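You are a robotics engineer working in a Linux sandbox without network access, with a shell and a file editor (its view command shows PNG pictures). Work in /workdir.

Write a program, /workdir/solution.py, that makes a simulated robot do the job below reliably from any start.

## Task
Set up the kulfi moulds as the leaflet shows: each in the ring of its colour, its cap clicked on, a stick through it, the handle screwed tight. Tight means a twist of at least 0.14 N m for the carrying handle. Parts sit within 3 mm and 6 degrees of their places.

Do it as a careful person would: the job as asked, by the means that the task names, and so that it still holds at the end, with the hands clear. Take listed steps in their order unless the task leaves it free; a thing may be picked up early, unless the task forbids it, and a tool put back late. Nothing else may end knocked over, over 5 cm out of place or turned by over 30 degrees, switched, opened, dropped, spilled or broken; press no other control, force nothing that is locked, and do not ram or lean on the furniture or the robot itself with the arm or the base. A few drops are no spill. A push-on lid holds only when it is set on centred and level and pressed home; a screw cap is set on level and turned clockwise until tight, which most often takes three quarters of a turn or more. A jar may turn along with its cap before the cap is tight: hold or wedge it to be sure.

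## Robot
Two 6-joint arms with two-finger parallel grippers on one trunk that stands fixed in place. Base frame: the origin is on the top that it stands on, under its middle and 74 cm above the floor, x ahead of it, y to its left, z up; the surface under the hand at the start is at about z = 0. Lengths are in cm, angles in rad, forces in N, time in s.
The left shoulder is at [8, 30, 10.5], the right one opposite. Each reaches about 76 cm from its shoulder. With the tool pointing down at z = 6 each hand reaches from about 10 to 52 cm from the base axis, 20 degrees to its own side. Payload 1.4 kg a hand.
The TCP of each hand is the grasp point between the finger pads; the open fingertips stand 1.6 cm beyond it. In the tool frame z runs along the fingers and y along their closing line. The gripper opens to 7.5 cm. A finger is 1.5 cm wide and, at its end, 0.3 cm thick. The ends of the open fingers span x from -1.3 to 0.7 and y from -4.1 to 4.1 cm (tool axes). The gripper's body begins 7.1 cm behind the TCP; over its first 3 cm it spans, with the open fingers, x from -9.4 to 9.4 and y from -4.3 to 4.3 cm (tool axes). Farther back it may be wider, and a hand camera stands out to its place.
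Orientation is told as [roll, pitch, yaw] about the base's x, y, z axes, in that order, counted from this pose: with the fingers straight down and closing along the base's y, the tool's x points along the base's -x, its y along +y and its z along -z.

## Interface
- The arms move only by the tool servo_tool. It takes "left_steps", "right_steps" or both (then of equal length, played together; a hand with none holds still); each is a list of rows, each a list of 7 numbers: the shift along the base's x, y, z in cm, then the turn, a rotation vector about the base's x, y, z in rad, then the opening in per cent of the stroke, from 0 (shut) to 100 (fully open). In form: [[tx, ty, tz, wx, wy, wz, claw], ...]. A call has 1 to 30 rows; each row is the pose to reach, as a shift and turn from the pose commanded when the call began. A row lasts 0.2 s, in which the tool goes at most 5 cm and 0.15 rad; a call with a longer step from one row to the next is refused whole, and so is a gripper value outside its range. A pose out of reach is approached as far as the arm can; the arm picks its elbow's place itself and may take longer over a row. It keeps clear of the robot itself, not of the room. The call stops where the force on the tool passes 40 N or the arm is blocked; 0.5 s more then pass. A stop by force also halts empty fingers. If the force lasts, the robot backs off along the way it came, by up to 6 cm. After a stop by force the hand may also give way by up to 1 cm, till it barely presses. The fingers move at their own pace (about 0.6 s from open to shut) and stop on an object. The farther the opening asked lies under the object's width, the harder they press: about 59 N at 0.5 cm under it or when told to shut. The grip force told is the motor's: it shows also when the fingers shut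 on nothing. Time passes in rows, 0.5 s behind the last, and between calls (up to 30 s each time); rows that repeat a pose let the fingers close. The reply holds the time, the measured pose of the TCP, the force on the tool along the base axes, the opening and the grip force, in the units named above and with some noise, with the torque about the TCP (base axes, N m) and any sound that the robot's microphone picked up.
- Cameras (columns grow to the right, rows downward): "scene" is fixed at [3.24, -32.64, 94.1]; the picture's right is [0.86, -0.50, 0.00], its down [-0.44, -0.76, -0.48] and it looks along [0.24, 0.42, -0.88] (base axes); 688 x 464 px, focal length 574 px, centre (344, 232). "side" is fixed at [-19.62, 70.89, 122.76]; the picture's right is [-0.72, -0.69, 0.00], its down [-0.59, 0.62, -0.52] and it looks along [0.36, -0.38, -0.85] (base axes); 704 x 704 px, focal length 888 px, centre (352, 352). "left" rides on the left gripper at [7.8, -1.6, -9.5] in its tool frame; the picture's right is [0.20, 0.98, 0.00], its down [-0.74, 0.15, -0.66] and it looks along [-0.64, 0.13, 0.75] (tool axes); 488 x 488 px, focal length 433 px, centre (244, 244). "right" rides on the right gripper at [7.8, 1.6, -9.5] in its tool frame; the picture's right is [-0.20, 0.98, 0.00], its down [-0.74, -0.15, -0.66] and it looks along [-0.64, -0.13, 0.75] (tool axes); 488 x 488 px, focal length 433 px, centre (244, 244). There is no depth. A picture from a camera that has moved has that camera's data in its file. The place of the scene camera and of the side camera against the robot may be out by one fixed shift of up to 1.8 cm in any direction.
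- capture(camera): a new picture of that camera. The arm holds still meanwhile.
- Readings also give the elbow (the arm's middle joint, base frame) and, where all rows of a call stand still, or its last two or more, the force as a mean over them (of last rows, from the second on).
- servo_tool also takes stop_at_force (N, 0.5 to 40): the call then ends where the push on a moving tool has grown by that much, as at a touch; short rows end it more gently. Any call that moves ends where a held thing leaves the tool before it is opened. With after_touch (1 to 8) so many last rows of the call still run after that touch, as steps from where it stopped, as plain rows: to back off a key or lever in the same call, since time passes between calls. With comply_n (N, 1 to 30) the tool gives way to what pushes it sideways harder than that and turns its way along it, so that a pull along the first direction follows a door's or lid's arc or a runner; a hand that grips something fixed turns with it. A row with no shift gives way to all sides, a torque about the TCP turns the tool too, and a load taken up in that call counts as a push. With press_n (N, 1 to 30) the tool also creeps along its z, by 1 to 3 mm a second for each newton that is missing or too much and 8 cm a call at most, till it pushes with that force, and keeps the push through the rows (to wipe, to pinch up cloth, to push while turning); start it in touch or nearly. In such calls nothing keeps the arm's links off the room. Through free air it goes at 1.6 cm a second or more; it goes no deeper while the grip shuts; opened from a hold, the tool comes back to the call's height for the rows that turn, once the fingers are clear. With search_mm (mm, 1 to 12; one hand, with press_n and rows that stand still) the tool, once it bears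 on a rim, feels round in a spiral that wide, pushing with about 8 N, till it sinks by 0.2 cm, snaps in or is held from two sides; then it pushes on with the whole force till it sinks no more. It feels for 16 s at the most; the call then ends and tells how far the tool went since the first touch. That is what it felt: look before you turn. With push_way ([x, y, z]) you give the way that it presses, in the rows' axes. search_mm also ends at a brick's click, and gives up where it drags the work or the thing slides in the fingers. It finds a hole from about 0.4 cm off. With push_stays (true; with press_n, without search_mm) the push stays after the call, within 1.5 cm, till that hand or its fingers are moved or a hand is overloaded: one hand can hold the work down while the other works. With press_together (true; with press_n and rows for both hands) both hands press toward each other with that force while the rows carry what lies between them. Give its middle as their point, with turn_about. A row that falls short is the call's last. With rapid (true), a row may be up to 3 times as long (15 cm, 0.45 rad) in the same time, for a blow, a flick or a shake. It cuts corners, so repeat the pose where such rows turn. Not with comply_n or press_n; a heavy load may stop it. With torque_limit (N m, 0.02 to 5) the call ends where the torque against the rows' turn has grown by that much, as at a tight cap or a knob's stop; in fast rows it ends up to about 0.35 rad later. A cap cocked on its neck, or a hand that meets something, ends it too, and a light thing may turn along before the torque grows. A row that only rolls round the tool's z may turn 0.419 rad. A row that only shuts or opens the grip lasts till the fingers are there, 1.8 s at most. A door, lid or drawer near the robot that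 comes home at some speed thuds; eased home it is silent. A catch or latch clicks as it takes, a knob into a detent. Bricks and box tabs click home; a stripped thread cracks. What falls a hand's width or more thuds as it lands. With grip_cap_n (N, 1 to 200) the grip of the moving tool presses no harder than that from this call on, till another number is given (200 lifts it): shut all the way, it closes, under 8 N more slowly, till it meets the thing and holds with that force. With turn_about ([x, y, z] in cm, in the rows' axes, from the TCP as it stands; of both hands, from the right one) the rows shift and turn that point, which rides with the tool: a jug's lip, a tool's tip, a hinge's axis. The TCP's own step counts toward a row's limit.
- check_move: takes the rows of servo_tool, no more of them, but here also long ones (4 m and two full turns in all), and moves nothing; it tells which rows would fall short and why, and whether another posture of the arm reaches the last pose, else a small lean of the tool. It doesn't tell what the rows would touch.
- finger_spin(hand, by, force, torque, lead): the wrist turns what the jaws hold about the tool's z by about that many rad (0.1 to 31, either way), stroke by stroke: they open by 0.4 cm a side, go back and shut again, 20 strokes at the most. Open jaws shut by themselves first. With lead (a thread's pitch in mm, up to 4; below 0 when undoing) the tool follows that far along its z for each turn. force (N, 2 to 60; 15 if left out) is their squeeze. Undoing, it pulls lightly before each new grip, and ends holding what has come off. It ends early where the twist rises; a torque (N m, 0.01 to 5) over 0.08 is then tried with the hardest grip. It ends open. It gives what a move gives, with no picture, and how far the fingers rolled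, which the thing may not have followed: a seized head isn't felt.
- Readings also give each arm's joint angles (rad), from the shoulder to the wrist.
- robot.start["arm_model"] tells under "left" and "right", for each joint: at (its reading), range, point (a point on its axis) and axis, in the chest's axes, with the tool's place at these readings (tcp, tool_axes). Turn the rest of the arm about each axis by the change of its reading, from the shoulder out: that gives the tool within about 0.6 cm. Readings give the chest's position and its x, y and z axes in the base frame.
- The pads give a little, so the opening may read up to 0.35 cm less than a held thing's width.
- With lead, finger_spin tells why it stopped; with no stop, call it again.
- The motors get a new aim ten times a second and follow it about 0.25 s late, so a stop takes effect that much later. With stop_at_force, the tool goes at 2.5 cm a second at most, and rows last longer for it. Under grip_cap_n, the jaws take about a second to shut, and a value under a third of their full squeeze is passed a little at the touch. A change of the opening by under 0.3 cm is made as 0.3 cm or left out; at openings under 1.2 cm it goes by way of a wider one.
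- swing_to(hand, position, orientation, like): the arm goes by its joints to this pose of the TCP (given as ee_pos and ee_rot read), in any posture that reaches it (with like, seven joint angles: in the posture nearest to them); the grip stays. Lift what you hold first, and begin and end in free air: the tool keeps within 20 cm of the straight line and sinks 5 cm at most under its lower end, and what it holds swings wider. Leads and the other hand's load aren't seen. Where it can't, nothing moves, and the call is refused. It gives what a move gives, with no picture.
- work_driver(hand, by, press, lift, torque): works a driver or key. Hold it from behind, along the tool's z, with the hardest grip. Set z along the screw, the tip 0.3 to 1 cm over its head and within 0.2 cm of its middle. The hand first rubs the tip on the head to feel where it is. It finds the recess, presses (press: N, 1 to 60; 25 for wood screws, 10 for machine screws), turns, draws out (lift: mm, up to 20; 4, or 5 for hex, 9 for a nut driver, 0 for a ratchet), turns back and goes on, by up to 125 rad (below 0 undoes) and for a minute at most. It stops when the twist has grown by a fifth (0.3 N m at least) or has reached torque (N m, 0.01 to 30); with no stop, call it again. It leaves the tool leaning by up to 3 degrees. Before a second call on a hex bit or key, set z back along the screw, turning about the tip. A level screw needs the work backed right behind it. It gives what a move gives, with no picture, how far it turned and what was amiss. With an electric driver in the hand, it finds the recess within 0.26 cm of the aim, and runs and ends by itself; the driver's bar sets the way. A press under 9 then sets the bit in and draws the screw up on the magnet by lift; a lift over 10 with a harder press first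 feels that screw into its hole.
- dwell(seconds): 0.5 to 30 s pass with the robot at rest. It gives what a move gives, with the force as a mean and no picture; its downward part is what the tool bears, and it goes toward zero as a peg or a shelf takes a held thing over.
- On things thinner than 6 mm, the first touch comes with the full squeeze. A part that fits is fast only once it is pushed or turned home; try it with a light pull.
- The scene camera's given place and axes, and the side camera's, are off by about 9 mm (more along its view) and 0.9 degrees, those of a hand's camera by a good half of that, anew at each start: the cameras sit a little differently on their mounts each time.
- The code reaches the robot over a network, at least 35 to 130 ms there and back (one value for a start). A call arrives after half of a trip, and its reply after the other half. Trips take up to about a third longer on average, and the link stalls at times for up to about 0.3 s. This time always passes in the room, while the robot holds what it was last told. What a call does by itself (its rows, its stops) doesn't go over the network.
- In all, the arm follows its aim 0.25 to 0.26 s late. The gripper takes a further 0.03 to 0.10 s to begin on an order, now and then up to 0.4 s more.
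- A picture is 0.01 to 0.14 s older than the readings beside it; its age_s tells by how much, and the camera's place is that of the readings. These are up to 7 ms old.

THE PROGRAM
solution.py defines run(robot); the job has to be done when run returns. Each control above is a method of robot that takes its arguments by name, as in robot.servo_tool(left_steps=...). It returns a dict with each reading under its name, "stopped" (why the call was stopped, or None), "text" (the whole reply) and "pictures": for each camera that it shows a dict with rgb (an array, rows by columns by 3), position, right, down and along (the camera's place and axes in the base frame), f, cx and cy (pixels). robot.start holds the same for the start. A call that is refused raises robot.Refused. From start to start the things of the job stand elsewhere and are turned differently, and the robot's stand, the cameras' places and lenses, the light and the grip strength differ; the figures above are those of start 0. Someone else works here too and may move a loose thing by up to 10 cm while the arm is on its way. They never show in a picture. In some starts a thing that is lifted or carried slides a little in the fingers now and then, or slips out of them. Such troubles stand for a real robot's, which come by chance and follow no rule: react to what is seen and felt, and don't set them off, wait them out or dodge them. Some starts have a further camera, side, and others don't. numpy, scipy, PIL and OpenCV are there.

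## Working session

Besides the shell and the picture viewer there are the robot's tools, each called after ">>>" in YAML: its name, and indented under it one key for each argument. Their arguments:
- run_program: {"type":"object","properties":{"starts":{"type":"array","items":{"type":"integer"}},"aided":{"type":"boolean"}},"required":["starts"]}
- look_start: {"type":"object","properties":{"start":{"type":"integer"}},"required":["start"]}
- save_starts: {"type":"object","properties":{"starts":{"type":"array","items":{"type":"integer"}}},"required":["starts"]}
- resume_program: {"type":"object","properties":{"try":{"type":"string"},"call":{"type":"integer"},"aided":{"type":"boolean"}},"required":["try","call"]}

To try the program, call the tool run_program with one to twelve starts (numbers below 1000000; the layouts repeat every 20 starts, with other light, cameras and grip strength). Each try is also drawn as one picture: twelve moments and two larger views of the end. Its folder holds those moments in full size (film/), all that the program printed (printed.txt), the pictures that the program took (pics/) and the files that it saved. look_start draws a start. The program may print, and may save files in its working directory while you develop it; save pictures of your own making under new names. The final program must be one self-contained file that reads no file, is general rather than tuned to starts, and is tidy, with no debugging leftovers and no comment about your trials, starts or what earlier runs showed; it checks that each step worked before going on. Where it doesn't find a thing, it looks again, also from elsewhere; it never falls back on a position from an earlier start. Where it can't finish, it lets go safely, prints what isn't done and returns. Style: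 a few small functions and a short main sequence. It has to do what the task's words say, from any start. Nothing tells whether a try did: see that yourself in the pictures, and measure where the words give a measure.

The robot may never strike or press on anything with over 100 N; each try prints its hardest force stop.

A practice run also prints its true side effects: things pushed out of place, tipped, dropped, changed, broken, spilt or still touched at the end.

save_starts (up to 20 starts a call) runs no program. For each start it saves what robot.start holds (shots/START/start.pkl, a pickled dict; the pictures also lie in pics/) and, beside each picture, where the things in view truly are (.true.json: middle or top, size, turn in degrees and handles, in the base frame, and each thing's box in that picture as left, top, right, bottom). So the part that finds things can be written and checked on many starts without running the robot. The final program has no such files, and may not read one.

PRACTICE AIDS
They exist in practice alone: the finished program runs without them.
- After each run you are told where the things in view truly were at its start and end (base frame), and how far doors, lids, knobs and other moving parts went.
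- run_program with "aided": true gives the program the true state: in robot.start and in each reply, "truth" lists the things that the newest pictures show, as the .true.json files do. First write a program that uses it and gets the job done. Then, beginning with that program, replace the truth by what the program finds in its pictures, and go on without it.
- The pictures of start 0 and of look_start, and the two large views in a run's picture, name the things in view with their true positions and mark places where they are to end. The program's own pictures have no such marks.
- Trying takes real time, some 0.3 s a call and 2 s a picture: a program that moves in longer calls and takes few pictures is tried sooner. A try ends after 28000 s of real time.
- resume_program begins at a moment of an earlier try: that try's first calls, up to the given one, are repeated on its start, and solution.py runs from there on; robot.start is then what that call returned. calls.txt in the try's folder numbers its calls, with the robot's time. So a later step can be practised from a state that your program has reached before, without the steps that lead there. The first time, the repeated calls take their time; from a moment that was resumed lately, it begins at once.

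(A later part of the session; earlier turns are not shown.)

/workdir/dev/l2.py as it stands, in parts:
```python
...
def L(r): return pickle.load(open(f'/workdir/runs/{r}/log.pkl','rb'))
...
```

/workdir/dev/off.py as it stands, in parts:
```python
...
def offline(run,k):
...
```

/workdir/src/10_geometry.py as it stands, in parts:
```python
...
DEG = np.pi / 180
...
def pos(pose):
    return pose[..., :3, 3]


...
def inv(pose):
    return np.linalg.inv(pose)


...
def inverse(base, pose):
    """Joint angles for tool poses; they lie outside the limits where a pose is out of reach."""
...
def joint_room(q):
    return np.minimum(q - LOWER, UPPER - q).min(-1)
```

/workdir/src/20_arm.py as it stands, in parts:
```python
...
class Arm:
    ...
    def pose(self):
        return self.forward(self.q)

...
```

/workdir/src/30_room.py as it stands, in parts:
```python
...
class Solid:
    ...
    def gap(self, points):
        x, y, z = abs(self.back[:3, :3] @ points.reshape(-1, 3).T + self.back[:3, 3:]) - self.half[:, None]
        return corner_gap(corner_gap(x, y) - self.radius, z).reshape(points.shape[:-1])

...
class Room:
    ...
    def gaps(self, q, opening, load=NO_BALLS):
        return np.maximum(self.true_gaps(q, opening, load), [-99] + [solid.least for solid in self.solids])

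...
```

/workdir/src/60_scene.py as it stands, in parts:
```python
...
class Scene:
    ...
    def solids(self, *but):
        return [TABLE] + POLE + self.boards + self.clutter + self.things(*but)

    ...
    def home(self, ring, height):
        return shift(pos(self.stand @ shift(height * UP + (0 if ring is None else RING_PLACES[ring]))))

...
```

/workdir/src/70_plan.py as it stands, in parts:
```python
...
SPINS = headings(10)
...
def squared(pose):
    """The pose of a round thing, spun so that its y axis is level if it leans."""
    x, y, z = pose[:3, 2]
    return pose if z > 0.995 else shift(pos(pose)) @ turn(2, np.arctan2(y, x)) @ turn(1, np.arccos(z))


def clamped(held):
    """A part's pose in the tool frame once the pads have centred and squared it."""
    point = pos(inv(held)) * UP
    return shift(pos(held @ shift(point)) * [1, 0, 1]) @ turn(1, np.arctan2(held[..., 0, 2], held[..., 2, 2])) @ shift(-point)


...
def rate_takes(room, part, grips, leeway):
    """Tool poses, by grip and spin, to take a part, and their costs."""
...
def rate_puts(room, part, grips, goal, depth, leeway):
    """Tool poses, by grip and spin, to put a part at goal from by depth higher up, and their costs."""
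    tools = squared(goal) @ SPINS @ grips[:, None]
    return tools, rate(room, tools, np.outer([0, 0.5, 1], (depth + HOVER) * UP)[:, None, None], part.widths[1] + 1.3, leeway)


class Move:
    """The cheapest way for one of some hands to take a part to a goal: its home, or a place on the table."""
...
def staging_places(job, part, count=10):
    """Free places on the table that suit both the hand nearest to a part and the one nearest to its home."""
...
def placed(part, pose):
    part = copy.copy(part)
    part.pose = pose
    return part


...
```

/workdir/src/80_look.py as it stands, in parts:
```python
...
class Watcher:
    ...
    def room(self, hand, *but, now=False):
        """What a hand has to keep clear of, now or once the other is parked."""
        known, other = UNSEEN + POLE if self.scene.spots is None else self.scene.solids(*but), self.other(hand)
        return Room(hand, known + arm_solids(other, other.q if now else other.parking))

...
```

```bash
cd /workdir; cat src/40_vision.py src/45_eyes.py
```

```text
# ---------------------------------------------------------------- pictures

def camera_pose(picture):
    pose = shift(picture["position"])
    pose[:3, :3] = Rotation.from_matrix(np.array([picture["right"], picture["down"], picture["along"]]).T).as_matrix()
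    return pose


def sample(image, uv, mode=cv2.INTER_LINEAR):
    """The image at pixel places; 0 outside it."""
    flat = uv.reshape(-1, 2).astype(np.float32)
    rows = np.pad(flat, ((0, 256 - len(flat) % 256), (0, 0))).reshape(-1, 256, 2)
    values = cv2.remap(image, rows, None, mode).reshape((-1,) + image.shape[2:])
    return values[:len(flat)].reshape(uv.shape[:-1] + image.shape[2:])


COLOURS = ["pink", "blue", "orange", "white", "yellow", "green"]     # the rings' order, counter-clockwise
SHADES = {  # lines in the plane of log(red / green) and log(blue / green), counted from the grey of the fingers
    "pink": [(0.12, 0.22), (0.5, 0.3), (0.8, 0.42), (0.55, 0.1)], "blue": [(-0.22, 0.38), (-0.9, 0.85)],
    "orange": [(0.36, -0.18), (0.55, -0.65), (0.75, -1.4), (1.1, -0.5)], "white": [(-0.06, 0.14), (0, 0), (0.07, -0.08)],
    "yellow": [(0, -0.55), (0.2, -0.9), (0.25, -2.2)], "green": [(-0.42, -0.28), (-1, -0.85), (-0.45, -0.7)],
    "wood": [(0.09, -0.17), (0.2, -0.32), (0.32, -0.45)], "table": [(-0.2, 0.04), (-0.145, 0), (-0.1, -0.12)], "red": [(0.72, -0.03), (1.1, -0.03)]}


def shade_table():
    cells = grid(np.arange(-125, 125), np.arange(-125, 125)) * 0.02
    gaps = np.array([np.min([np.linalg.norm(cells - p, axis=1) for a, b in zip(line, line[1:]) for p in np.linspace(a, b, 12)], 0) for line in SHADES.values()])
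    odds = np.exp((gaps.min(0) - gaps) / 0.025)
    return dict(zip(SHADES, (odds / odds.sum(0)).astype(np.float32)))


SHADE_TABLE = shade_table()


def chroma(rgb):
    logs = np.log(rgb + np.float32(10))
    return logs[..., ::2] - logs[..., 1:2]


class View:
    """A picture, the pose of its camera, and the part of it that nothing known hides."""

    def __init__(self, picture, pose, grey=0):
        self.picture, self.rgb, self.pose, self.f = picture, np.asarray(picture["rgb"]), pose, picture["f"]
        self.centre = np.array([picture["cx"], picture["cy"]]) - 0.5
        self.image = cv2.GaussianBlur(500 * (self.rgb + np.float32(4))**0.7, (0, 0), 0.85).astype(np.uint16)
        self.grey, self.free = grey, np.pad(np.ones(np.array(self.rgb.shape[:2]) - 4, np.uint8), 2)

    def pixels(self, points):
        local = (points - pos(self.pose)) @ self.pose[:3, :3]
        return self.centre + self.f * local[..., :2] / np.maximum(local[..., 2:], 0.3)

    @cached_property
    def cells(self):
        """Each pixel's place in the SHADE_TABLE; glare on wood counts as wood."""
        smooth = cv2.blur(self.rgb.astype(np.float32), (3, 3))
        cells = np.clip((chroma(smooth) - self.grey) / 0.02 + 125.5, 0, 249).astype(int) @ [250, 1]
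        glare = (SHADE_TABLE["table"][cells] > 0.5) & (smooth[..., 0] > 240) & (smooth[..., 2] < 235)
        return np.where(glare, SHADE_TABLE["wood"].argmax(), cells).astype(np.uint16)

    @cached_property
    def upright_lines(self):
        """How strongly each pixel lies on a thin upright line, from 0 to 255."""
        rays = np.dstack([(np.dstack(np.indices(self.free.shape)[::-1]) - self.centre) / self.f, np.ones_like(self.free)])
        along = unit(self.pose[2, :2] - rays[..., :2] * self.pose[2, 2]).astype(np.float32)[..., None]
        down, right = np.gradient(self.image / np.float32(100), axis=(0, 1))
        lines = np.linalg.norm(right * along[:, :, 1] - down * along[:, :, 0], axis=2) - np.linalg.norm(right * along[:, :, 0] + down * along[:, :, 1], axis=2)
        return (255 * np.tanh(cv2.GaussianBlur(lines, (0, 0), 2.5).clip(0) / 5)).astype(np.uint8)

    def tint(self, name, uv):
        """How well pixels match one of the SHADES, of which white takes in all greys, or black, or an upright line."""
        if name == "black":
            light = self.image[::8, ::8][self.free[::8, ::8] > 0].max(-1)
            return self.tint("white", uv) * (3.2 - 4 / np.median(np.r_[light, 1]) * sample(self.image, uv).max(-1)).clip(0, 1)
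        return sample(self.upright_lines, uv) / 255 if name == "upright" else SHADE_TABLE[name][sample(self.cells, uv, cv2.INTER_NEAREST)]

    def tinted(self, *names):
        """This view with nothing in it but the match to some shades."""
        view = copy.copy(self)
        view.image = 6000 * cv2.GaussianBlur(sum(SHADE_TABLE[name] for name in names)[self.cells], (0, 0), 1.5)[..., None]
        return view

    def without(self, solids, margin=3):
        """This view with convex solids, each given by points, blanked out."""
        view = copy.copy(self)
        view.free = self.free.copy()
        for points in solids:
            points = points[(points - pos(self.pose)) @ self.pose[:3, 2] > 1]
            if len(points) > 2:
                hull = cv2.convexHull(self.pixels(points).round().astype(np.int32))
                cv2.fillConvexPoly(view.free, hull, 0)
                cv2.polylines(view.free, [hull], True, 0, 2 * margin + 1)
        return view

    def edges(self, points, tangents, reach, slip=0):
        """For points of an outline: how far off the best edge lies (px), its strength, whether it is in sight, and the way searched."""
        uv = self.pixels(points)
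        along = unit(self.pixels(points + 0.01 * tangents) - uv)
        across = along[:, ::-1] * [1, -1]
        steps = np.arange(-reach - 1.5, reach + 1.6, 0.5)
        lines = (uv + slip)[:, None] + across[:, None] * steps[:, None]
        profile = sum(sample(self.image, lines + k * along[:, None]) / np.float32(300) for k in (-1.5, 0, 1.5))
        clear = sample(self.free, lines) > 0
        slope = np.linalg.norm(profile[:, 4:] - profile[:, :-4], axis=2)
        before, here, after, steps = slope[:, :-2], slope[:, 1:-1], slope[:, 2:], steps[3:-3]
        strength = (here >= before) * (here > after) * (clear[:, 6:] & clear[:, :-6]) * here**2 / (here**2 + 36)
        best = np.arange(len(uv)), (strength * here**0.25 * np.exp(-0.7 * (steps / reach)**2)).argmax(1)
        fine = 0.25 * (before - after)[best] / np.minimum((before + after - 2 * here)[best], -1e-3)
        seen = clear[:, clear.shape[1] // 2]
        return steps[best[1]] + np.clip(fine, -0.5, 0.5), strength[best] * seen, seen, across


def circle(radius, height, n=0):
    """Points and tangents of a circle about the z axis."""
    angles = np.linspace(0, 2 * np.pi, n or 14 + int(10 * radius), endpoint=False)
    c, s = np.cos(angles), np.sin(angles)
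    return np.stack([np.c_[radius * c, radius * s, height + 0 * c], np.c_[-s, c, 0 * c]])


def segment(a, b, n=0):
    """Points and tangents of a straight edge."""
    a, b = np.asarray(a, float), np.asarray(b, float)
    n = n or 2 + int(np.linalg.norm(b - a) / 0.4)
    return np.stack([a + np.linspace(0, 1, n + 2)[1:-1, None] * (b - a), np.tile(unit(b - a), (n, 1))])


class Turned:
    """A thing made of cones (radius, height, radius, height) along its z axis, and the circles on it that show as edges.

    A circle is (radius, height), or with two more numbers the arc that faces the eye by at least and at most so much.
    """

    def __init__(self, cones, circles):
        self.cones = np.reshape(cones, (-1, 4))
        lines = [circle(r, h) for r, h, *_ in circles]
        self.circles = np.concatenate(lines, 1)
        self.facing = np.vstack([np.tile(c[2:] or (-1, 1), (line.shape[1], 1)) for c, line in zip(circles, lines)])
        self.length = max(c[1] for c in circles)
        low = self.cones[:, 1].min(initial=self.length)
        self.core, self.size = np.outer(low + np.array([0.2, 0.55, 0.9]) * (self.length - low), UP), 0.55 * self.length + 1.5
        self.sight = np.linspace(0.05, 1, 20)**2 * (self.length + 3) + 0.1
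        self.flesh = np.vstack([self.core] + [circle(0.6 * (a + share * (b - a)), low + share * (high - low), 6)[0]
                                              for a, low, b, high in self.cones for share in np.linspace(0, 1, 4 + int(high - low))[1:-1]])

    def solids(self, pose):
        cuts = [np.linspace(cone[:2], cone[2:], 2 + int(abs(cone[2] - cone[0]) > 0.7)) for cone in self.cones]
        return [Solid(pose @ shift((low + high) / 2 * UP), (0, 0, (high - low) / 2), max(a, b)) for cut in cuts for (a, low), (b, high) in zip(cut, cut[1:])]

    @property
    def silhouette(self):
        shape = copy.copy(self)
        shape.sight = np.r_[self.sight, -self.sight]
        return shape

    def inside(self, points, margin=0.0):
        x, y, z = np.moveaxis(points, -1, 0)
        within = [(abs(z - (low + high) / 2) < (high - low) / 2 + margin) & (np.hypot(x, y) < np.interp(z, [low, high], [a, b]) + margin)
                  for a, low, b, high in self.cones]
        return np.any(within + [z > np.inf], 0)

    def outline(self, eye):
        facing = (unit(self.circles[0] * [1, 1, 0]) * unit(eye - self.circles[0] * UP)).sum(1)
        lines = [self.circles[:, (facing >= self.facing[:, 0]) & (facing <= self.facing[:, 1])]]
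        for a, low, b, high in self.cones:
            cosine = (a + (b - a) * (eye[2] - low) / (high - low)) / np.hypot(*eye[:2])
            if abs(cosine) < 1 and high - low > 0.5:
                for angle in np.arctan2(eye[1], eye[0]) + np.array([-1, 1]) * np.arccos(cosine):
                    lines.append(segment([a, 0, low], [b, 0, high]) @ turn(2, -angle)[:3, :3])
        lines = np.concatenate(lines, 1)
        return lines[:, ~self.inside(lines[0][:, None] + unit(eye - lines[0])[:, None] * self.sight[:, None], -0.015).any(1)]


class Group:
    """Shapes at fixed places, which hide one another."""

    def __init__(self, shapes, places):
        self.members = list(zip(shapes, np.array(places, float)))
        self.core, self.size = shapes[0].core, np.linalg.norm(places, axis=1).max() + 1

    def inside(self, points, margin=0.0):
        return np.any([shape.inside(points - place, margin) for shape, place in self.members], 0)

    def outline(self, eye):
        lines = np.concatenate([shape.outline(eye - place) + [[place], [0 * place]] for shape, place in self.members], 1)
        return lines[:, ~self.inside(lines[0][:, None] + unit(eye - lines[0])[:, None] * np.linspace(0.3, 3.3, 16)[:, None]**2, -0.03).any(1)]


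class Edged:
    """A thing with a fixed outline."""

    def __init__(self, lines):
        self.lines = np.concatenate(lines, 1)

    def outline(self, eye):
        return self.lines


class Slab(Edged):
    """A flat rectangle at some height."""

    def __init__(self, half, top):
        corners = np.array([[1, 1, 1], [-1, 1, 1], [-1, -1, 1], [1, -1, 1], [1, 1, 1]]) * [*half, top]
        super().__init__([segment(a, b, 30) for a, b in zip(corners, corners[1:])])
        self.half, self.core, self.size = np.array(half), top * UP[None], np.hypot(*half)

    def inside(self, points, margin=0.0):
        return (abs(points[..., :2]) < self.half + margin).all(-1)


class Fit:
    """The pose of a shape that best matches the edges in some views.

    slack: how far it may lie from the guess, along and about the base's axes. slip: how far a view may be off (px).
    support: the share of its outline in sight that has an edge. seen: how many points of the outline are in sight.
    """

    def __init__(self, shape, guess, views, slack, reaches=(8, 6, 4, 3, 2, 2), slip=0.01, start=None):
        prior = np.r_[slack, np.full(2 * len(views), slip)]**-2.0
        x = self.x = np.zeros(len(prior)) if start is None else start.copy()
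        for reach in reaches:
            self.pose = nudged(guess, x)
            slopes, offsets, strengths, seen = map(np.concatenate, zip(*[self.measure(shape, views, k, reach, x) for k in range(len(views))]))
            step, scale = np.zeros(len(x)), reach
            for _ in range(5):
                weights = strengths / (1 + ((offsets - slopes @ step) / scale)**2)**2 / (0.25 * reach)**2
                information = slopes.T @ (slopes * weights[:, None]) + np.diag(prior)
                step = np.linalg.solve(information, slopes.T @ (weights * offsets) - prior * x)
                scale = max(0.75 * scale, 0.45 * reach)
            x += step
        self.pose = nudged(guess, x)
        self.spread = np.linalg.inv(information)[:6, :6]
        self.seen = seen.sum()
        self.support = (strengths * np.exp(-0.5 * (offsets - slopes @ step)**2)).sum() / max(self.seen, 1)

    def measure(self, shape, views, k, reach, x):
        view = views[k]
        points, tangents = shape.outline(pos(inv(self.pose) @ view.pose)) @ self.pose[:3, :3].T
        offsets, strengths, seen, across = view.edges(points + pos(self.pose), tangents, reach, x[6 + 2 * k:8 + 2 * k])
        moved = view.pixels(points + pos(self.pose) + 1e-3 * np.eye(4, 3)[:, None])
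        pull = ((moved[:3] - moved[3]) * across).sum(-1).T / 1e-3
        slopes = np.zeros((len(points), len(x)))
        slopes[:, :3], slopes[:, 3:6], slopes[:, 6 + 2 * k:8 + 2 * k] = pull, np.cross(points, pull), across
        return slopes, offsets, strengths, seen


# ---------------------------------------------------------------- hand cameras

# One finger, in the tool frame; y counts outward from its pad.
FINGER_CORNERS = np.array([[-5.19, 0.23, -3.74], [-0.69, -0.025, 1.36], [0.5, 0.035, 1.625], [0.65, 0.27, 1.55], [0.65, 0.76, -1.21], [0.67, 2.41, -5.2]])
FINGER_SECTIONS = np.array([[[x, y, z] for x, z in ends for y in (0, thick)] for ends, thick in [
    ([(0.66, 1.62), (-0.7, 1.62)], 0.27), ([(0.66, -1.2), (-2.95, -1.2)], 0.77), ([(0.7, -6), (-7, -6)], 2.9)]])
HOME = np.array([0, 0.44, 1.33, 1.38, 0, 0])    # the posture at which the readings of the tool's place are right


def hand_solids(width):
    fingers = [(FINGER_SECTIONS[i:i + 2].reshape(-1, 3) + [0, width / 2, 0]) * [1, side, 1] for i in (0, 1) for side in (1, -1)]
    return fingers + [grid([-5, 0.9], [-4.5, 4.5], [-7])]


def fit_fingers(view, width):
    """Fits the dark outline of the open fingers to a view whose pose is in the tool frame."""
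    corners = [((FINGER_CORNERS + [0, width / 2, 0]) * [1, side, 1])[::side] for side in (1, -1)]
    points, tangents = np.concatenate([segment(a, b) for line in corners for a, b in zip(line, line[1:])], 1)
    across = unit(view.pixels(points + 0.01 * tangents) - view.pixels(points))[:, ::-1] * [4, -4]
    light = cv2.GaussianBlur(np.log(view.rgb.max(2) + np.float32(12)), (0, 0), 1.5)
    shifts = grid(np.arange(-1.8, 1.9, 0.15), np.arange(-1.8, 1.9, 0.15), np.arange(-1.8, 1.9, 0.3))
    uv = view.pixels(points + shifts[:, None])
    contrast = np.tanh(2 * (sample(light, uv + across) - sample(light, uv - across))) * ((uv > 5) & (uv < len(light) - 6)).all(-1)
    guess = shift(pos(view.pose) + shifts[abs(contrast.mean(1)).argmax()])
    return Fit(Edged([np.stack([points - pos(view.pose), tangents])]), guess, [view], [0.5] * 3 + [0.5 * DEG] * 3, (6, 4, 3, 2, 2, 2))


class HandCamera:
    def __init__(self, arm):
        picture = arm.robot.start["pictures"][arm.side]
        self.arm = arm
        self.told = inv(forward(arm.nominal, arm.q)) @ camera_pose(picture)
        self.fingers = fit_fingers(View(picture, self.told), arm.width)
        self.mount = shift(pos(self.told)) @ inv(self.fingers.pose) @ self.told
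        fingers = View(picture, self.mount).without(hand_solids(arm.width), 0)
        self.grey = np.median(chroma(fingers.rgb[fingers.free == 0]), 0)

    def view(self, picture, width):
        q = inverse(self.arm.nominal, camera_pose(picture) @ inv(self.told))
        view = View(picture, self.mount, self.grey).without(hand_solids(width))
        view.q, view.pose = q, self.arm.forward(q) @ self.mount
        return view

    def calibrate(self, sightings, stand, slack):
        """Finds the arm's base and joint offsets and the camera's mount from (view, fit) pairs of the stand.

        Returns the stand's pose, which may lie by slack (cm) from the one given, and each sighting's misfit.
        """
        arm, q = self.arm, np.array([view.q for view, _ in sightings] + [HOME])
        cameras, seen = np.array([view.pose for view, _ in sightings]), np.array([fit.pose for _, fit in sightings])
        weights = inv(np.linalg.cholesky([2 * fit.spread + np.diag([0.05] * 3 + [0.002] * 3)**2 for _, fit in sightings]))
        mount_spread = np.linalg.cholesky(3 * self.fingers.spread)
        scales = np.r_[np.array([0.5, 0.7, 1.2, 2.5, 1.5, 2.3]) * DEG, 1, 1, 1, 0.3 * DEG, 0.4 * DEG, slack, slack, slack / 7]

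        def misfit(x):
            offset, base, place = np.split(x[6:] * scales, [6, 11])
            arm.offset, arm.base = offset, nudged(arm.nominal, np.r_[base, 0] - [0, 0, 0, 0, 0.8 * DEG, 0])
            self.mount = shift(pos(self.told)) @ inv(nudged(self.fingers.pose, mount_spread @ x[:6])) @ self.told
            tools, pose = arm.forward(q), nudged(stand, [*place[:2], 0, 0, 0, place[2]])
            errors = weights @ difference(seen, cameras @ inv(tools[:-1] @ self.mount) @ pose)[..., None]
            return np.r_[errors.ravel(), (pos(tools[-1]) - pos(forward(arm.nominal, HOME))) / 0.3, x], pose

        x = np.zeros(6 + len(scales))
        for round_ in range(9):
            errors, _ = misfit(x)
            sizes = np.linalg.norm(errors[:6 * len(seen)].reshape(-1, 6), axis=1)
            trust = np.r_[np.repeat(1 / np.hypot(1, sizes / max(5, 1.5 * np.median(sizes)))**(1 + (round_ > 3)), 6), np.ones(3 + len(x))]
            slopes = np.array([misfit(x + step)[0] - errors for step in 1e-4 * np.eye(len(x))]).T / 1e-4
            x -= np.linalg.lstsq(trust[:, None] * slopes, trust * errors, rcond=None)[0]
        return misfit(x)[1], sizes


def table_grey(view):
    """The chroma of a neutral grey in a fixed camera, judged by the green table."""
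    uv = view.pixels(grid(np.arange(5, 50), np.arange(-30, 60), [0]))
    shades = chroma(sample(view.rgb, uv)[sample(view.free, uv) > 0])
    return np.median(shades[shades[:, 0] < np.percentile(shades[:, 0], 30)], 0) + [0.15, 0]
```

```bash
cd /workdir; cat dev/xq.py dev/w2.py dev/w3.py dev/ev.sh dev/off.py dev/vm.py dev/calls.py; ls runs/029_start22; df -h /workdir | tail -1
```

```text
# ---------------------------------------------------------------- development harness
import pickle,time,os,traceback,io,sys,types
np.set_printoptions(precision=2,suppress=True,linewidth=200)
PICS=[];CALLS=[];MARKS=[];VIEWS={};TRUTH={};EVENTS=[]
def ev(*a):
    t=' '.join(str(x) for x in a);EVENTS.append(f"c{len(CALLS)+C0[0]} p{len(PICS)-1} t{NOW[0]:.0f} {t}")
NOW=[0];C0=[0];T0=[0];FAILS=[0];BUDGET=[2300,9]
class Proxy:
    def __init__(s,r): s._r=r;s.start=r.start;s.Refused=r.Refused;s.last=r.start;s.truth(r.start)
    def truth(s,o):
        for t in o.get('truth') or []:
            if 'stick' not in t['name']: TRUTH[t['name']]=dict(t,at=len(PICS))
        if o.get('truth'): TRUTH['sticks']=[t for t in o['truth'] if 'stick' in t['name']]
    def __getattr__(s,n):
        if n.startswith('__'): raise AttributeError(n)
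        def f(**k):
            if NOW[0]-T0[0]>BUDGET[0] or FAILS[0]>BUDGET[1]: raise RuntimeError('dev budget')
            o=getattr(s._r,n)(**k);CALLS.append((n,k,{a:b for a,b in o.items() if a!='pictures'}));NOW[0]=o.get('time_s',NOW[0])
            if n=='capture':
                p=o['pictures'][k['camera']];p['n']=len(PICS);s.truth(o)
                PICS.append(dict(cam=k['camera'],pic={a:b for a,b in p.items() if a!='rgb'},read={a:b for a,b in s.last.items() if a not in('pictures','truth','text','arm_model')},truth=o.get('truth'),call=len(CALLS)+C0[0]))
            else:
                s.last=o
                extra=[l for l in o['text'].split('\n') if l and not l.startswith(('left_','right_','chest','time_s','left joints','right joints'))]
                if extra or o['stopped']: ev('##',o['stopped'],extra)
            return o
        return f
def keepview(v):
    n=v.picture.get('n')
    return None if n is None else dict(n=n,pose=v.pose.copy(),grey=v.grey,free=np.packbits(v.free>.5))
_fit=Fit.__init__
def _logfit(s,shape,guess,views,*a,**k):
    _fit(s,shape,guess,views,*a,**k)
    if len(views)==1 and views[0].image.shape[2]==3 and 'n' in views[0].picture:
        v=views[0];name=[n for n,x in globals().items() if x is shape]
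        MARKS.append(dict(view=keepview(v),shape=name[0] if name else '?',guess=guess,pose=s.pose,support=s.support,seen=s.seen,uv=v.pixels(apply(s.pose,shape.outline(pos(inv(s.pose)@v.pose))[0])).astype(np.float32)))
Fit.__init__=_logfit
def dumpstate(job):
    sc=job.scene;so=lambda L:[(x.pose,x.half,x.radius,x.least) for x in L]
    return dict(stand=sc.stand,boards=so(sc.boards),leaflet=so(sc.leaflet),holder=so(sc.holder),clutter=so(sc.clutter),spots=sc.spots,parts=[dict(vars(p)) for p in sc.parts],corr=dict(job.corrections),
        hands=[dict(base=h.base,offset=h.offset,q=h.q,aim=h.aim,opening=h.opening,width=h.width,held=h.held,part=None if h.part is None else sc.parts.index(h.part),mount=h.camera.mount,told=h.camera.told,grey=h.camera.grey,lookouts=h.lookouts if not STATES else None) for h in job.hands],time=NOW[0],call=len(CALLS)+C0[0],npic=len(PICS))
STATES=[]
def checkpoint(job): STATES.append(dumpstate(job))
def save(): pickle.dump(STATES,open('states.pkl','wb'));pickle.dump(dict(pics=PICS,calls=CALLS,marks=MARKS,states=STATES,views=VIEWS),open('log.pkl','wb'));open('events.txt','w').write('\n'.join(EVENTS)+'\n')
def truename(p): return p.shade+{'Mould':' kulfi mould','Cap':' mould cap'}.get(type(p).__name__,'?')
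def err(p):
    t=TRUTH.get(truename(p))
    if p.pose is None: return 'NONE'
    return '' if not t else f"e{(p.middle-t['centre']).round(2)} {np.arccos(min(1,p.pose[2,2]))/DEG:.0f}/{t['tilt']:.0f}"
def run(robot):
    robot=Proxy(robot);T0[0]=robot.start['time_s'];t0=time.process_time()
    try: work(robot)
    except Exception: ev(traceback.format_exc());print(traceback.format_exc()[-(500 if 'dev budget' not in traceback.format_exc() else 30):])
    finally: ev('cpu',round(time.process_time()-t0),'MB',__import__('resource').getrusage(0).ru_maxrss//1024);save()
_map=Scene.map_fixtures
def _m(s,o): VIEWS['survey']=[keepview(v) for v in o.views];_map(s,o)
Scene.map_fixtures=_m
_search=Scene.search
def _s(s,p,o,*a):
    f=_search(s,p,o,*a);ev('search',p,len(o.views),f and round(f.merit,2),f and err(placed(p,f.pose)));return f
Scene.search=_s
_cal=HandCamera.calibrate
def _c(s,*a):
    r=_cal(s,*a);ev('cal',s.arm.side,pos(r[0]),r[1].round(1),TRUTH.get('kulfi stand',{}).get('centre'));return r
HandCamera.calibrate=_c
def shapename(shape):
    for n,x in list(globals().items()):
        if x is shape: return n
        if isinstance(x,type) and getattr(x,'top',None) is shape: return n+'.top'
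    return '?'
def mark(kind,shape,shade,guess,v,slack,f):
    MARKS.append(dict(kind=kind,view=keepview(v),shape=shapename(shape),shade=shade,guess=guess,slack=slack,pose=f.pose,support=f.support,seen=f.seen,merit=getattr(f,'filled',0),uv=v.pixels(apply(f.pose,shape.outline(pos(inv(f.pose)@v.pose))[0])).astype(np.float32)))
    ev(kind,shapename(shape),shade,f'f{getattr(f,"filled",0):.2f} s{f.support:.2f} n{f.seen}',f.x[:3],(f.x[3:6]/DEG).round(1))
Fit.__init__=_fit
_lc=look_closely
def look_closely(shape,shade,guess,views,slack):
    f=_lc(shape,shade,guess,views,slack)
    for view in views: mark('fit',shape,shade,guess,view,slack,f)
    return f
_fs=Scene.fit_stand
def _f(s,view,guess,*a):
    f=_fs(s,view,guess,*a);seated=[p for p in s.moulds+s.caps+s.sticks if p.done]
    shape=Group([RING]*6+[PLATE]+[p.top for p in seated],[*RING_PLACES,(0,0,0)]+[RING_PLACES[p.ring]+p.rest*UP for p in seated])
    mark('fit',shape,'stand',guess,view,a,f);return f
Scene.fit_stand=_f
def wrap(cls,name,after=None):
    f=getattr(cls,name)
    def g(s,*a,**k):
        r=f(s,*a,**k);ev('.'+name,*(after(s,r,*a) if after else ()));return r
    setattr(cls,name,g)
def tiltof(P): return round(np.arccos(min(1,abs(P[2,2])))/DEG)
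wrap(Job,'take',lambda s,r,m,*a:(m.part,m.hand.side,'cost',round(m.cost,1),'tilt',tiltof(m.hand.pose),'w',m.hand.width,'held',pos(inv(m.hand.held))))
wrap(Job,'spot',lambda s,r,h,p,*a:(p,err(p)))
wrap(Job,'find_seat',lambda s,r,h,*a:(h.q,'tilt',tiltof(h.pose)))
wrap(Job,'let_go')
wrap(Job,'watch',lambda s,r,h,p,*a:(pos(s.other(h).pose@s.other(h).camera.mount)-p,))
wrap(Job,'straighten',lambda s,r,p:(p,))
wrap(Arm,'settle',lambda s,r,g,p=(0,0,0):(difference(g@shift(p),s.pose@shift(p))*[1,1,1,57,57,57],s.force))
def findstate(robot):
    import glob
    best=(9,);qs=[Arm(robot,side).q for side in('left','right')]
    for f in sorted(glob.glob('/workdir/runs/*/states.pkl'))[::-1][:40]:
        S=pickle.load(open(f,'rb'))
        for st in S:
            e=abs(st['time']-robot.start['time_s'])*.05+max(abs(q-d['q']).max() for q,d in zip(qs,st['hands']))
            if e<best[0]-1e-6: best=(e,S,st,f)
    ev('state',best[0],best[3],best[2]['time'],robot.start['time_s'])
    if best[0]>.15: raise RuntimeError('no state')
    return best[1:3]
def restore(robot):
    S,st=findstate(robot);C0[0]=st['call'];NOW[0]=st['time']
    job=Job.__new__(Job);job.robot=robot;sc=job.scene=Scene();job.corrections=st['corr']
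    sc.stand,sc.spots=st['stand'],st['spots']
    if 'fixtures' in st: st['leaflet'],st['holder']=st['fixtures'][:2],st['fixtures'][2:]
    for n in('boards','leaflet','holder','clutter'): setattr(sc,n,[Solid(*x) for x in st[n]])
    for p,d in zip(sc.parts,st['parts']): vars(p).update(d)
    job.hands=[]
    for side,d,d0 in zip(('left','right'),st['hands'],S[0]['hands']):
        h=Hand.__new__(Hand);Arm.__init__(h,robot,side);c=h.camera=HandCamera.__new__(HandCamera);c.arm=h;c.mount,c.told,c.grey=d['mount'],d['told'],d['grey']
        h.base,h.offset,h.aim,h.opening,h.held,h.lookouts=d['base'],d['offset'],d['aim'],d['opening'],d['held'],d0['lookouts']
        h.part=None if d['part'] is None else sc.parts[d['part']];h.parking=np.array([1.4 if side=='left' else -1.4,-.4,1.3,1.1,0,0]);job.hands.append(h)
    return job
def report(job):
    st=TRUTH.get('kulfi stand');out=[]
    print(len(PICS),'pics',len(CALLS),'calls',round(NOW[0]),'s; not done:',[str(p) for p in job.scene.parts if not p.done])

_nm=next_move
def next_move(job,parts):
    t=time.process_time();move=_nm(job,parts);ev('MOVE',len(STATES)-1,'call',STATES[-1]['call'],move.part,move.hand.side,round(move.cost,1),move.goal is not None and pos(move.goal),round(time.process_time()-t,1));return move
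_fi=Failed.__init__
def _fail(s,*a): FAILS[0]+=1;ev('FAILED',*a);_fi(s,*a)
Failed.__init__=_fail
def work(robot):
    if robot.start['time_s']>1: job=restore(robot)
    else: job=Job(robot)
    sc=job.scene
    try:
        if sc.spots is None: job.get_ready()
        if not any(p.done for p in sc.caps):
            job.install(sc.moulds);job.lay_out_handle()
        if not any(p.done for p in sc.sticks): job.install(sc.caps)
        job.install(sc.sticks);job.install([sc.handle])
    except Failed as e: print('Stopped:',e)
    finally: checkpoint(job);job.finish();print(len(PICS),'pics',len(CALLS),'calls')
#!/bin/bash
# ev.sh run [grep-v pattern]
grep -a -v -E "${2:-settle|let_go}" /workdir/runs/$1/events.txt | grep -a -E '^c[0-9]' | cut -d' ' -f2,4- | sed 's/\[ */[/g; s/  */ /g' | cut -c1-${3:-130}
exec(open('/workdir/dev/l2.py').read())
def ev(*a): pass
def checkpoint(j): pass
def offline(run,k):
    S=pickle.load(open(f'/workdir/runs/{run}/states.pkl','rb'));st=S[k]
    job=Job.__new__(Job);sc=job.scene=Scene();job.corrections=st['corr']
    sc.stand,sc.spots=st['stand'],st['spots']
    if 'fixtures' in st: st['leaflet'],st['holder']=st['fixtures'][:2],st['fixtures'][2:]
    for n in('boards','leaflet','holder','clutter'): setattr(sc,n,[Solid(*x) for x in st[n]])
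    for p,d in zip(sc.parts,st['parts']): vars(p).update(d)
    job.hands=[]
    for side,d,d0 in zip(('left','right'),st['hands'],S[0]['hands']):
        h=Hand.__new__(Hand);h.side=side;h.nominal=BASES[side];c=h.camera=HandCamera.__new__(HandCamera);c.arm=h;c.mount,c.told,c.grey=d['mount'],d['told'],d['grey']
        h.q,h.width,h.base,h.offset,h.aim,h.opening,h.held,h.lookouts=d['q'],d['width'],d['base'],d['offset'],d['aim'],d['opening'],d['held'],d0['lookouts']
        h.part=None if d['part'] is None else sc.parts[d['part']];h.parking=np.array([1.4 if side=='left' else -1.4,-.4,1.3,1.1,0,0]);job.hands.append(h)
    return job
def tiltof(P): return np.round(np.arccos(np.clip(abs(P[...,2,2]),0,1))/DEG)
# usage: vm.py run pic [pic...]  -> v/m.png
exec(open('/workdir/dev/l2.py').read())
def marked(r,n,lg,k=1.0,mask=False):
    im=np.array(Image.open(picfile(r,lg,n)).convert('RGB'));im=cv2.resize(im,None,fx=k,fy=k,interpolation=cv2.INTER_CUBIC);t=f'{r} p{n}'
    for m,col in zip([m for m in lg['marks'] if m['view'] and m['view']['n']==n],[(255,0,0),(0,255,255),(255,255,0),(255,0,255)]*3):
        for p in (m['uv']+.5)*k-.5:
            if abs(p).max()<5000: cv2.circle(im,tuple(np.round(p).astype(int).tolist()),1,col,-1)
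        t+=f"\n{m['shape']} m{m['merit']:.2f} s{m['support']:.2f}"
        last=m
    if mask and '\n' in t:
        f=np.unpackbits(last['view']['free'])[:488*488].reshape(488,488);f=cv2.resize(f,None,fx=k,fy=k,interpolation=cv2.INTER_NEAREST)
        for c in cv2.findContours(f,cv2.RETR_LIST,cv2.CHAIN_APPROX_SIMPLE)[0]: cv2.polylines(im,[c],True,(0,255,0),1)
    return label(Image.fromarray(im),t)
if __name__=='__main__':
    ims=[];k=float(sys.argv[1]);cols=int(sys.argv[2])
    for a in sys.argv[3:]:
        if 'start' in a: r=a;lg=L(r)
        else: ims.append(marked(r,int(a.rstrip('m')),lg,k,a.endswith('m')))
    w,h=max(i.size[0] for i in ims),max(i.size[1] for i in ims);out=Image.new('RGB',(w*cols,h*((len(ims)-1)//cols+1)))
    for i,im in enumerate(ims): out.paste(im,(i%cols*w,i//cols*h))
    out.save('/workdir/v/m.png')
# calls.py run first last : commanded and reached joints
exec(open('/workdir/dev/l2.py').read())
r,a,b=sys.argv[1],int(sys.argv[2]),int(sys.argv[3]);lg=L(r);c0=lg['states'][0]['call'] if lg['pics'][0]['call']>10 else 0
def Q(o,s):
    P=shift(o[s+'_ee_pos']);P[:3,:3]=Rotation.from_euler('xyz',o[s+'_ee_rot']).as_matrix();return inverse(BASES[s],P@turn(1,np.pi))
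prev={}
for i,(n,k,o) in enumerate(lg['calls']):
    for s in('left','right'):
        if s+'_steps' in k:
            q=Q(o,s)
            if a<=i+1+c0<=b: print(i+1+c0,s,len(k[s+'_steps']),'cmd',np.round(k[s+'_steps'][-1][:3],2),np.round(np.array(k[s+'_steps'][-1][3:6])*57,1),'pos',o[s+'_ee_pos'],'dq',np.round((q-prev[s])*1000).astype(int),'F',o[s+'_force'],'T',o[s+'_wrist_torque'])
            prev[s]=q
calls.txt
events.txt
film
film.png
log.pkl
pics
printed.txt
solution.py
states.pkl
/dev/vda        252G  4.1G   78G   6% /
```

```bash
cd /workdir; for s in 24 45 55; do echo "== $s"; dev/ev.sh 029_start$s | grep -E "MOVE|FAILED|##|take|inspect|cpu" | grep -v "inspect" | tail -22; done
```

```text
== 24
p83 FAILED the left arm was stopped: stopped in row 7 (left hand): the held thing left the tool; the commanded pose is now the mea
p83 FAILED the left hand hasn't got the orange cap
p92 MOVE 12 call 384 green cap left 3.4 False 0.2
p94 .take green cap left cost 3.4 tilt 15 w 4.93 held [-0.37 0. 1.58]
p97 ## None ['heard: snap']
p97 MOVE 13 call 440 orange cap left 3.7 False 0.2
p99 .take orange cap left cost 3.7 tilt 7 w 4.99 held [-0.38 0. 1.56]
p101 ## None ['heard: snap']
p101 MOVE 14 call 466 blue cap right 3.6 [20. 12.1 0. ] 1.9
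p103 .take blue cap right cost 3.6 tilt 31 w 5.02 held [-0.6 0. 1.54]
p104 MOVE 15 call 482 blue cap left 2.3 False 0.1
p106 .take blue cap left cost 2.3 tilt 7 w 4.99 held [-0.32 0. 1.7 ]
p108 ## None ['heard: snap']
p108 FAILED no way to take the yellow cap home
p108 FAILED no way to take the yellow cap home
p108 FAILED no way to take the yellow cap home
p108 FAILED no way to take the yellow cap home
p108 FAILED no way to take the yellow cap home
p108 FAILED no way to take the yellow cap home
p108 FAILED no way to take the yellow cap home
p108 FAILED not every cap could be put in its place
p108 cpu 42 MB 277
== 45
p77 .take orange cap left cost 3.6 tilt 4 w 5.03 held [0.05 0. 1.78]
p79 ## None ['heard: snap']
p79 MOVE 13 call 417 blue cap right 4.4 [16. 3.15 0. ] 2.8
p81 .take blue cap right cost 4.4 tilt 40 w 5.03 held [-0.53 0. 1.52]
p82 MOVE 14 call 440 blue cap left 2.4 False 0.1
p84 .take blue cap left cost 2.4 tilt 6 w 5.03 held [-0.34 0. 1.56]
p86 ## None ['heard: snap']
p86 MOVE 15 call 469 green cap right 3.1 [16. 3.15 0. ] 1.6
p88 .take green cap right cost 3.1 tilt 12 w 4.92 held [-0.25 0. 1.67]
p89 MOVE 16 call 486 green cap left 3.7 False 0.1
p91 .take green cap left cost 3.7 tilt 20 w 5.03 held [-0.62 0. 1.61]
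p94 ## None ['heard: snap']
p94 FAILED no way to take the white cap home
p94 FAILED no way to take the white cap home
p94 FAILED no way to take the white cap home
p94 FAILED no way to take the white cap home
p94 FAILED no way to take the white cap home
p94 FAILED no way to take the white cap home
p94 FAILED no way to take the white cap home
p94 FAILED no way to take the white cap home
p94 FAILED not every cap could be put in its place
p94 cpu 40 MB 262
== 55
p89 ## None ['head pan, tilt: [0.267, 0.984]']
p89 ## None ['head pan, tilt: [0.267, 0.984]']
p89 ## None ['head pan, tilt: [0.267, 0.984]']
p89 ## None ['head pan, tilt: [0.267, 0.984]']
p89 ## None ['head pan, tilt: [0.267, 0.984]']
p89 ## None ['head pan, tilt: [0.267, 0.984]']
p89 ## None ['head pan, tilt: [0.267, 0.984]', 'heard: snap']
p89 ## None ['head pan, tilt: [0.267, 0.984]']
p89 ## None ['head pan, tilt: [0.267, 0.984]']
p89 ## None ['head pan, tilt: [0.267, 0.984]']
p89 FAILED no way to take the orange cap home
p89 FAILED no way to take the orange cap home
p89 FAILED no way to take the orange cap home
p89 FAILED no way to take the orange cap home
p89 FAILED no way to take the orange cap home
p89 FAILED no way to take the orange cap home
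p89 FAILED no way to take the orange cap home
p89 FAILED no way to take the orange cap home
p89 FAILED not every cap could be put in its place
p89 ## None ['head pan, tilt: [0.267, 0.984]']
p89 ## None ['head pan, tilt: [0.267, 0.984]']
p89 cpu 38 MB 275
```

View /workdir/runs/029_start24/film.png

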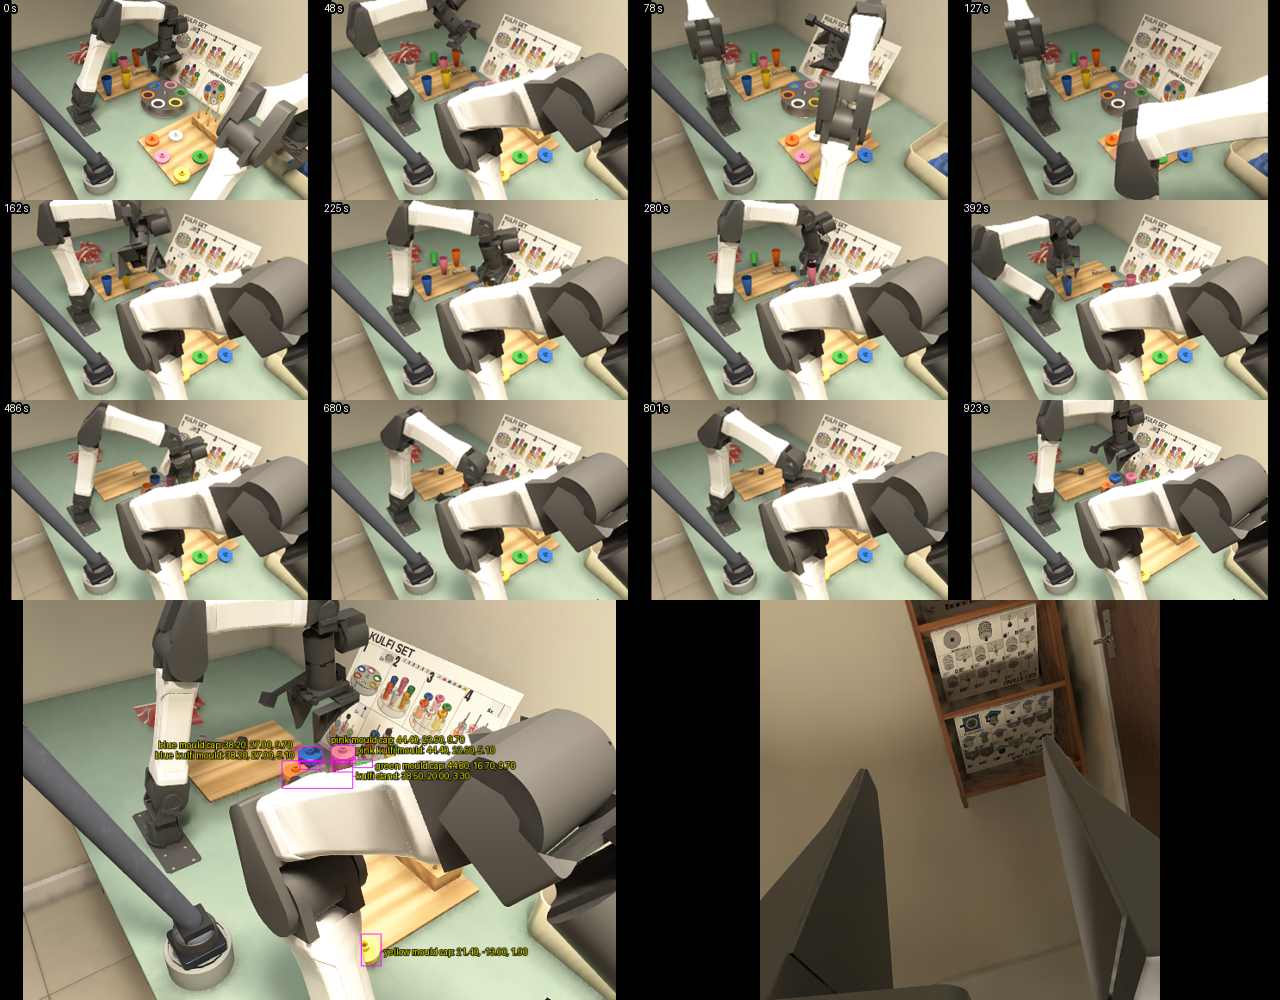

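```bash
cd /workdir; cat dev/l2.py; cat > dev/t_np.py <<'E'
exec(open('/workdir/dev/off.py').read())
np.set_printoptions(precision=1,suppress=True,linewidth=200)
for run in sys.argv[1:]:
    job=offline(run,-2);sc=job.scene
    part=[p for p in sc.caps if not p.done][0]
    print(run,part,pos(part.pose),'stand',pos(sc.stand),'home',pos(sc.home(part.ring,0)),'holder',[pos(h.pose) for h in sc.holder])
    for hand in job.hands:
        tools,takes=rate_takes(job.room(hand),part,part.standing_grips,0)
        _,puts=rate_puts(job.room(hand,part),part,inv(clamped(inv(part.standing_grips))),sc.home(part.ring,part.seat),part.entry-part.seat,0)
        print(hand.side,'takes',takes.min(1),'puts',puts.min(1))
    for spot in staging_places(job,part):
        m=Move(job,job.hands,part,spot);print(pos(spot),round(m.cost,1),round(Move(job,job.hands,placed(part,spot)).cost,1))
E
python3 dev/t_np.py 029_start24 029_start45 029_start55
```

```text
exec(open('/workdir/dev/lib.py').read())
import os
def L(r): return pickle.load(open(f'/workdir/runs/{r}/log.pkl','rb'))
def getview(r,kv,lg=None):
    lg=lg or L(r);p=lg['pics'][kv['n']]
    pic=dict(p['pic']);pic['rgb']=np.array(Image.open(picfile(r,lg,kv['n'])).convert('RGB'))
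    v=View(pic,kv['pose'],kv['grey']);v.free=np.unpackbits(kv['free'])[:v.free.size].reshape(v.free.shape).copy();v.cam=p['cam'];v.n=kv['n'];return v
def picfile(r,lg,n):
    f=[x for x in sorted(glob.glob(f'/workdir/runs/{r}/pics/*.png'),key=lambda x:int(x.split('/')[-1].split('_')[0])) if not x.split('/')[-1].startswith('000_')]
    return f[n if lg['pics'][0]['call']<10 else n-len(lg['pics'])]
def fakejob(st,lg0=None):
    pass
029_start24 yellow cap [ 21.3 -13.    0. ] stand [38.6 20.1  0. ] home [38.9 13.1  0. ] holder [array([42.9, -3.5,  2.2])]
left takes [inf inf inf inf inf inf inf inf] puts [2.7 1.1 1.1 1.1 1.1 1.1 1.1 4. ]
right takes [inf inf inf inf inf inf inf inf] puts [inf inf inf inf 4.6 1.7 1.7 inf]
[14.  -1.9  0. ] inf 2.7
[14.   4.1  0. ] inf 2.3
[14.  -7.9  0. ] inf 2.6
[16.  10.1  0. ] inf 2.1
[10.   8.1  0. ] inf 2.5
[ 8.  -7.9  0. ] inf 3.1
[22.  12.1  0. ] inf 2.2
[ 14.  -13.9   0. ] inf 2.4
[  8.  -13.9   0. ] inf 5.8
[ -4.  -11.9   0. ] inf 13.5
029_start45 white cap [39.3 -4.   0.6] stand [33.3 10.9  0. ] home [27.4  7.2  0. ] holder [array([ 42.8, -13.3,   2.2])]
left takes [inf inf inf inf inf inf inf inf] puts [3.6 1.  0.9 0.9 0.9 1.  1.2 3.3]
right takes [inf inf inf inf inf inf inf inf] puts [inf inf 1.6 1.3 1.4 1.7 1.7 2.9]
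[16.   3.1  0. ] inf 1.9
[24.  -6.9  0.9] inf 2.0
[12.  -0.9  0. ] inf 2.4
[12.   7.1  0. ] inf 2.0
[12.  -6.9  0. ] inf 2.1
[30.  -6.9  0.9] inf 2.4
[18.   9.1  0. ] inf 3.6
[14.  13.1  0. ] inf 2.0
[ 8.  11.1  0. ] inf 2.1
[ 30.  -12.9   0.9] inf 2.4
029_start55 orange cap [15.   0.7  0. ] stand [27.8 16.2  0. ] home [21.8 19.7  0. ] holder [array([37.5, -8.6,  2.2])]
left takes [inf inf inf inf inf inf inf inf] puts [1.7 1.7 1.8 2.  2.4 2.8 3.3 2.1]
right takes [inf inf inf inf inf inf inf inf] puts [inf inf inf inf 1.  1.  1.1 inf]
[20.  -4.   0.9] inf 2.7
[36.  34.   0.9] inf 2.7
[12.  8.  0.] inf 3.4
[ 4. 60.  0.] inf 2.6
[-2. 60.  0.] inf 2.6
[-4. 54.  0.] inf 2.6
[ 4. 66.  0.] inf 2.7
[26. 56.  0.] inf 3.6
[ 8. 56.  0.] inf 3.0
[ 20.  -10.    0.9] inf 2.7
```

```bash
cd /workdir; cat > dev/t_np2.py <<'E'
exec(open('/workdir/dev/off.py').read())
np.set_printoptions(precision=2,suppress=True,linewidth=200)
for run in sys.argv[1:]:
    job=offline(run,-2);sc=job.scene
    part=[p for p in sc.caps if not p.done][0]
    print(run,part,pos(part.pose),part.pose[:3,2])
    for b in sc.boards: print(' board',pos(b.pose),np.arctan2(b.pose[1,0],b.pose[0,0])/DEG,b.gap(pos(part.pose)*[1,1,0]))
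    lg=L(run)
    for p in lg['pics'][::-1]:
        t=[t for t in p['truth'] or [] if t['name']==part.shade+' mould cap']
        if t: print(t[0]['centre'],t[0]['tilt']);break
    for hand in job.hands:
        room=job.room(hand);tools=squared(part.pose)@SPINS@part.standing_grips[:,None];q=hand.inverse(tools);ok=joint_room(q)>.06
        if ok.any():
            g=room.gaps(q[ok],7.5);k=g.min(-1).argmax();j=g[k].argmin();print(hand.side,ok.sum(),g[k].min(),j,pos(room.solids[j-1].pose),room.solids[j-1].half,room.solids[j-1].radius)
E
python3 dev/t_np2.py 029_start24 029_start45 029_start55; for s in 24 45 55; do grep -a -E "search (yellow|white|orange) cap" runs/029_start$s/events.txt; done
```

```text
029_start24 yellow cap [ 21.29 -13.03   0.04] [-0.    0.01  1.  ]
 board [31.8  45.18 -0.01] 0.06440020056597284 47.196476925404994
 board [33.2  -3.53 -0.  ] 1.051801622627024 -0.3961908111467034
[21.4, -13.0, 1.9] 0
left 163 -0.016777634620666504 6 [33.2  -3.53 -0.  ] [14.5 11.   0.4] 0.0
right 175 0.11636343598365784 6 [33.2  -3.53 -0.  ] [14.5 11.   0.4] 0.0
029_start45 white cap [39.29 -3.98  0.63] [-0.02  0.02  1.  ]
 board [32.07 35.52 -0.01] -0.1585542148927568 28.47777999530568
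 board [ 32.07 -13.18  -0.  ] -0.05605309497234117 -0.3950492263502374
left 135 -0.2077370166778565 48 [40.76 -8.27  7.65] [0.   0.   6.75] 0.3
right 166 -0.2472916226591153 42 [33.53  3.79  9.21] [0.  0.  0.5] 2.52
029_start55 orange cap [14.97  0.72  0.02] [0. 0. 1.]
 board [26.99 -8.52 -0.01] 0.13095901081823447 -0.3856505364339294
 board [27.05 40.19 -0.01] -0.36987301760609487 28.550522641680878
left 175 0.12192049622535706 5 [26.99 -8.52 -0.01] [14.5 11.   0.4] 0.0
right 176 -0.06604823470115662 5 [26.99 -8.52 -0.01] [14.5 11.   0.4] 0.0
c66 p25 t176 search orange cap 23 0.42 
c66 p25 t176 search yellow cap 23 0.53 e[-0.01  0.05 -0.92] 0/0
c66 p25 t176 search white cap 23 0.67 
c70 p27 t194 search orange cap 25 0.43 
c70 p27 t194 search yellow cap 25 0.57 e[-0.11 -0.03 -0.91] 0/0
c74 p29 t201 search orange cap 27 0.43 
c78 p31 t205 search orange cap 29 0.43 
c405 p92 t734 search orange cap 9 0.69 
c72 p27 t190 search orange cap 21 0.81 e[ 0.1   0.02 -0.1 ] 15/15
c72 p27 t190 search yellow cap 21 0.81 e[-0.07  0.18 -0.06] 0/0
c72 p27 t190 search white cap 21 0.78 e[-0.23 -0.06 -0.33] 2/0
c68 p25 t198 search orange cap 24 0.75 
c68 p25 t198 search yellow cap 24 0.76 e[-0.31  0.16 -0.01] 20/21
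c68 p25 t198 search white cap 24 0.71 
```

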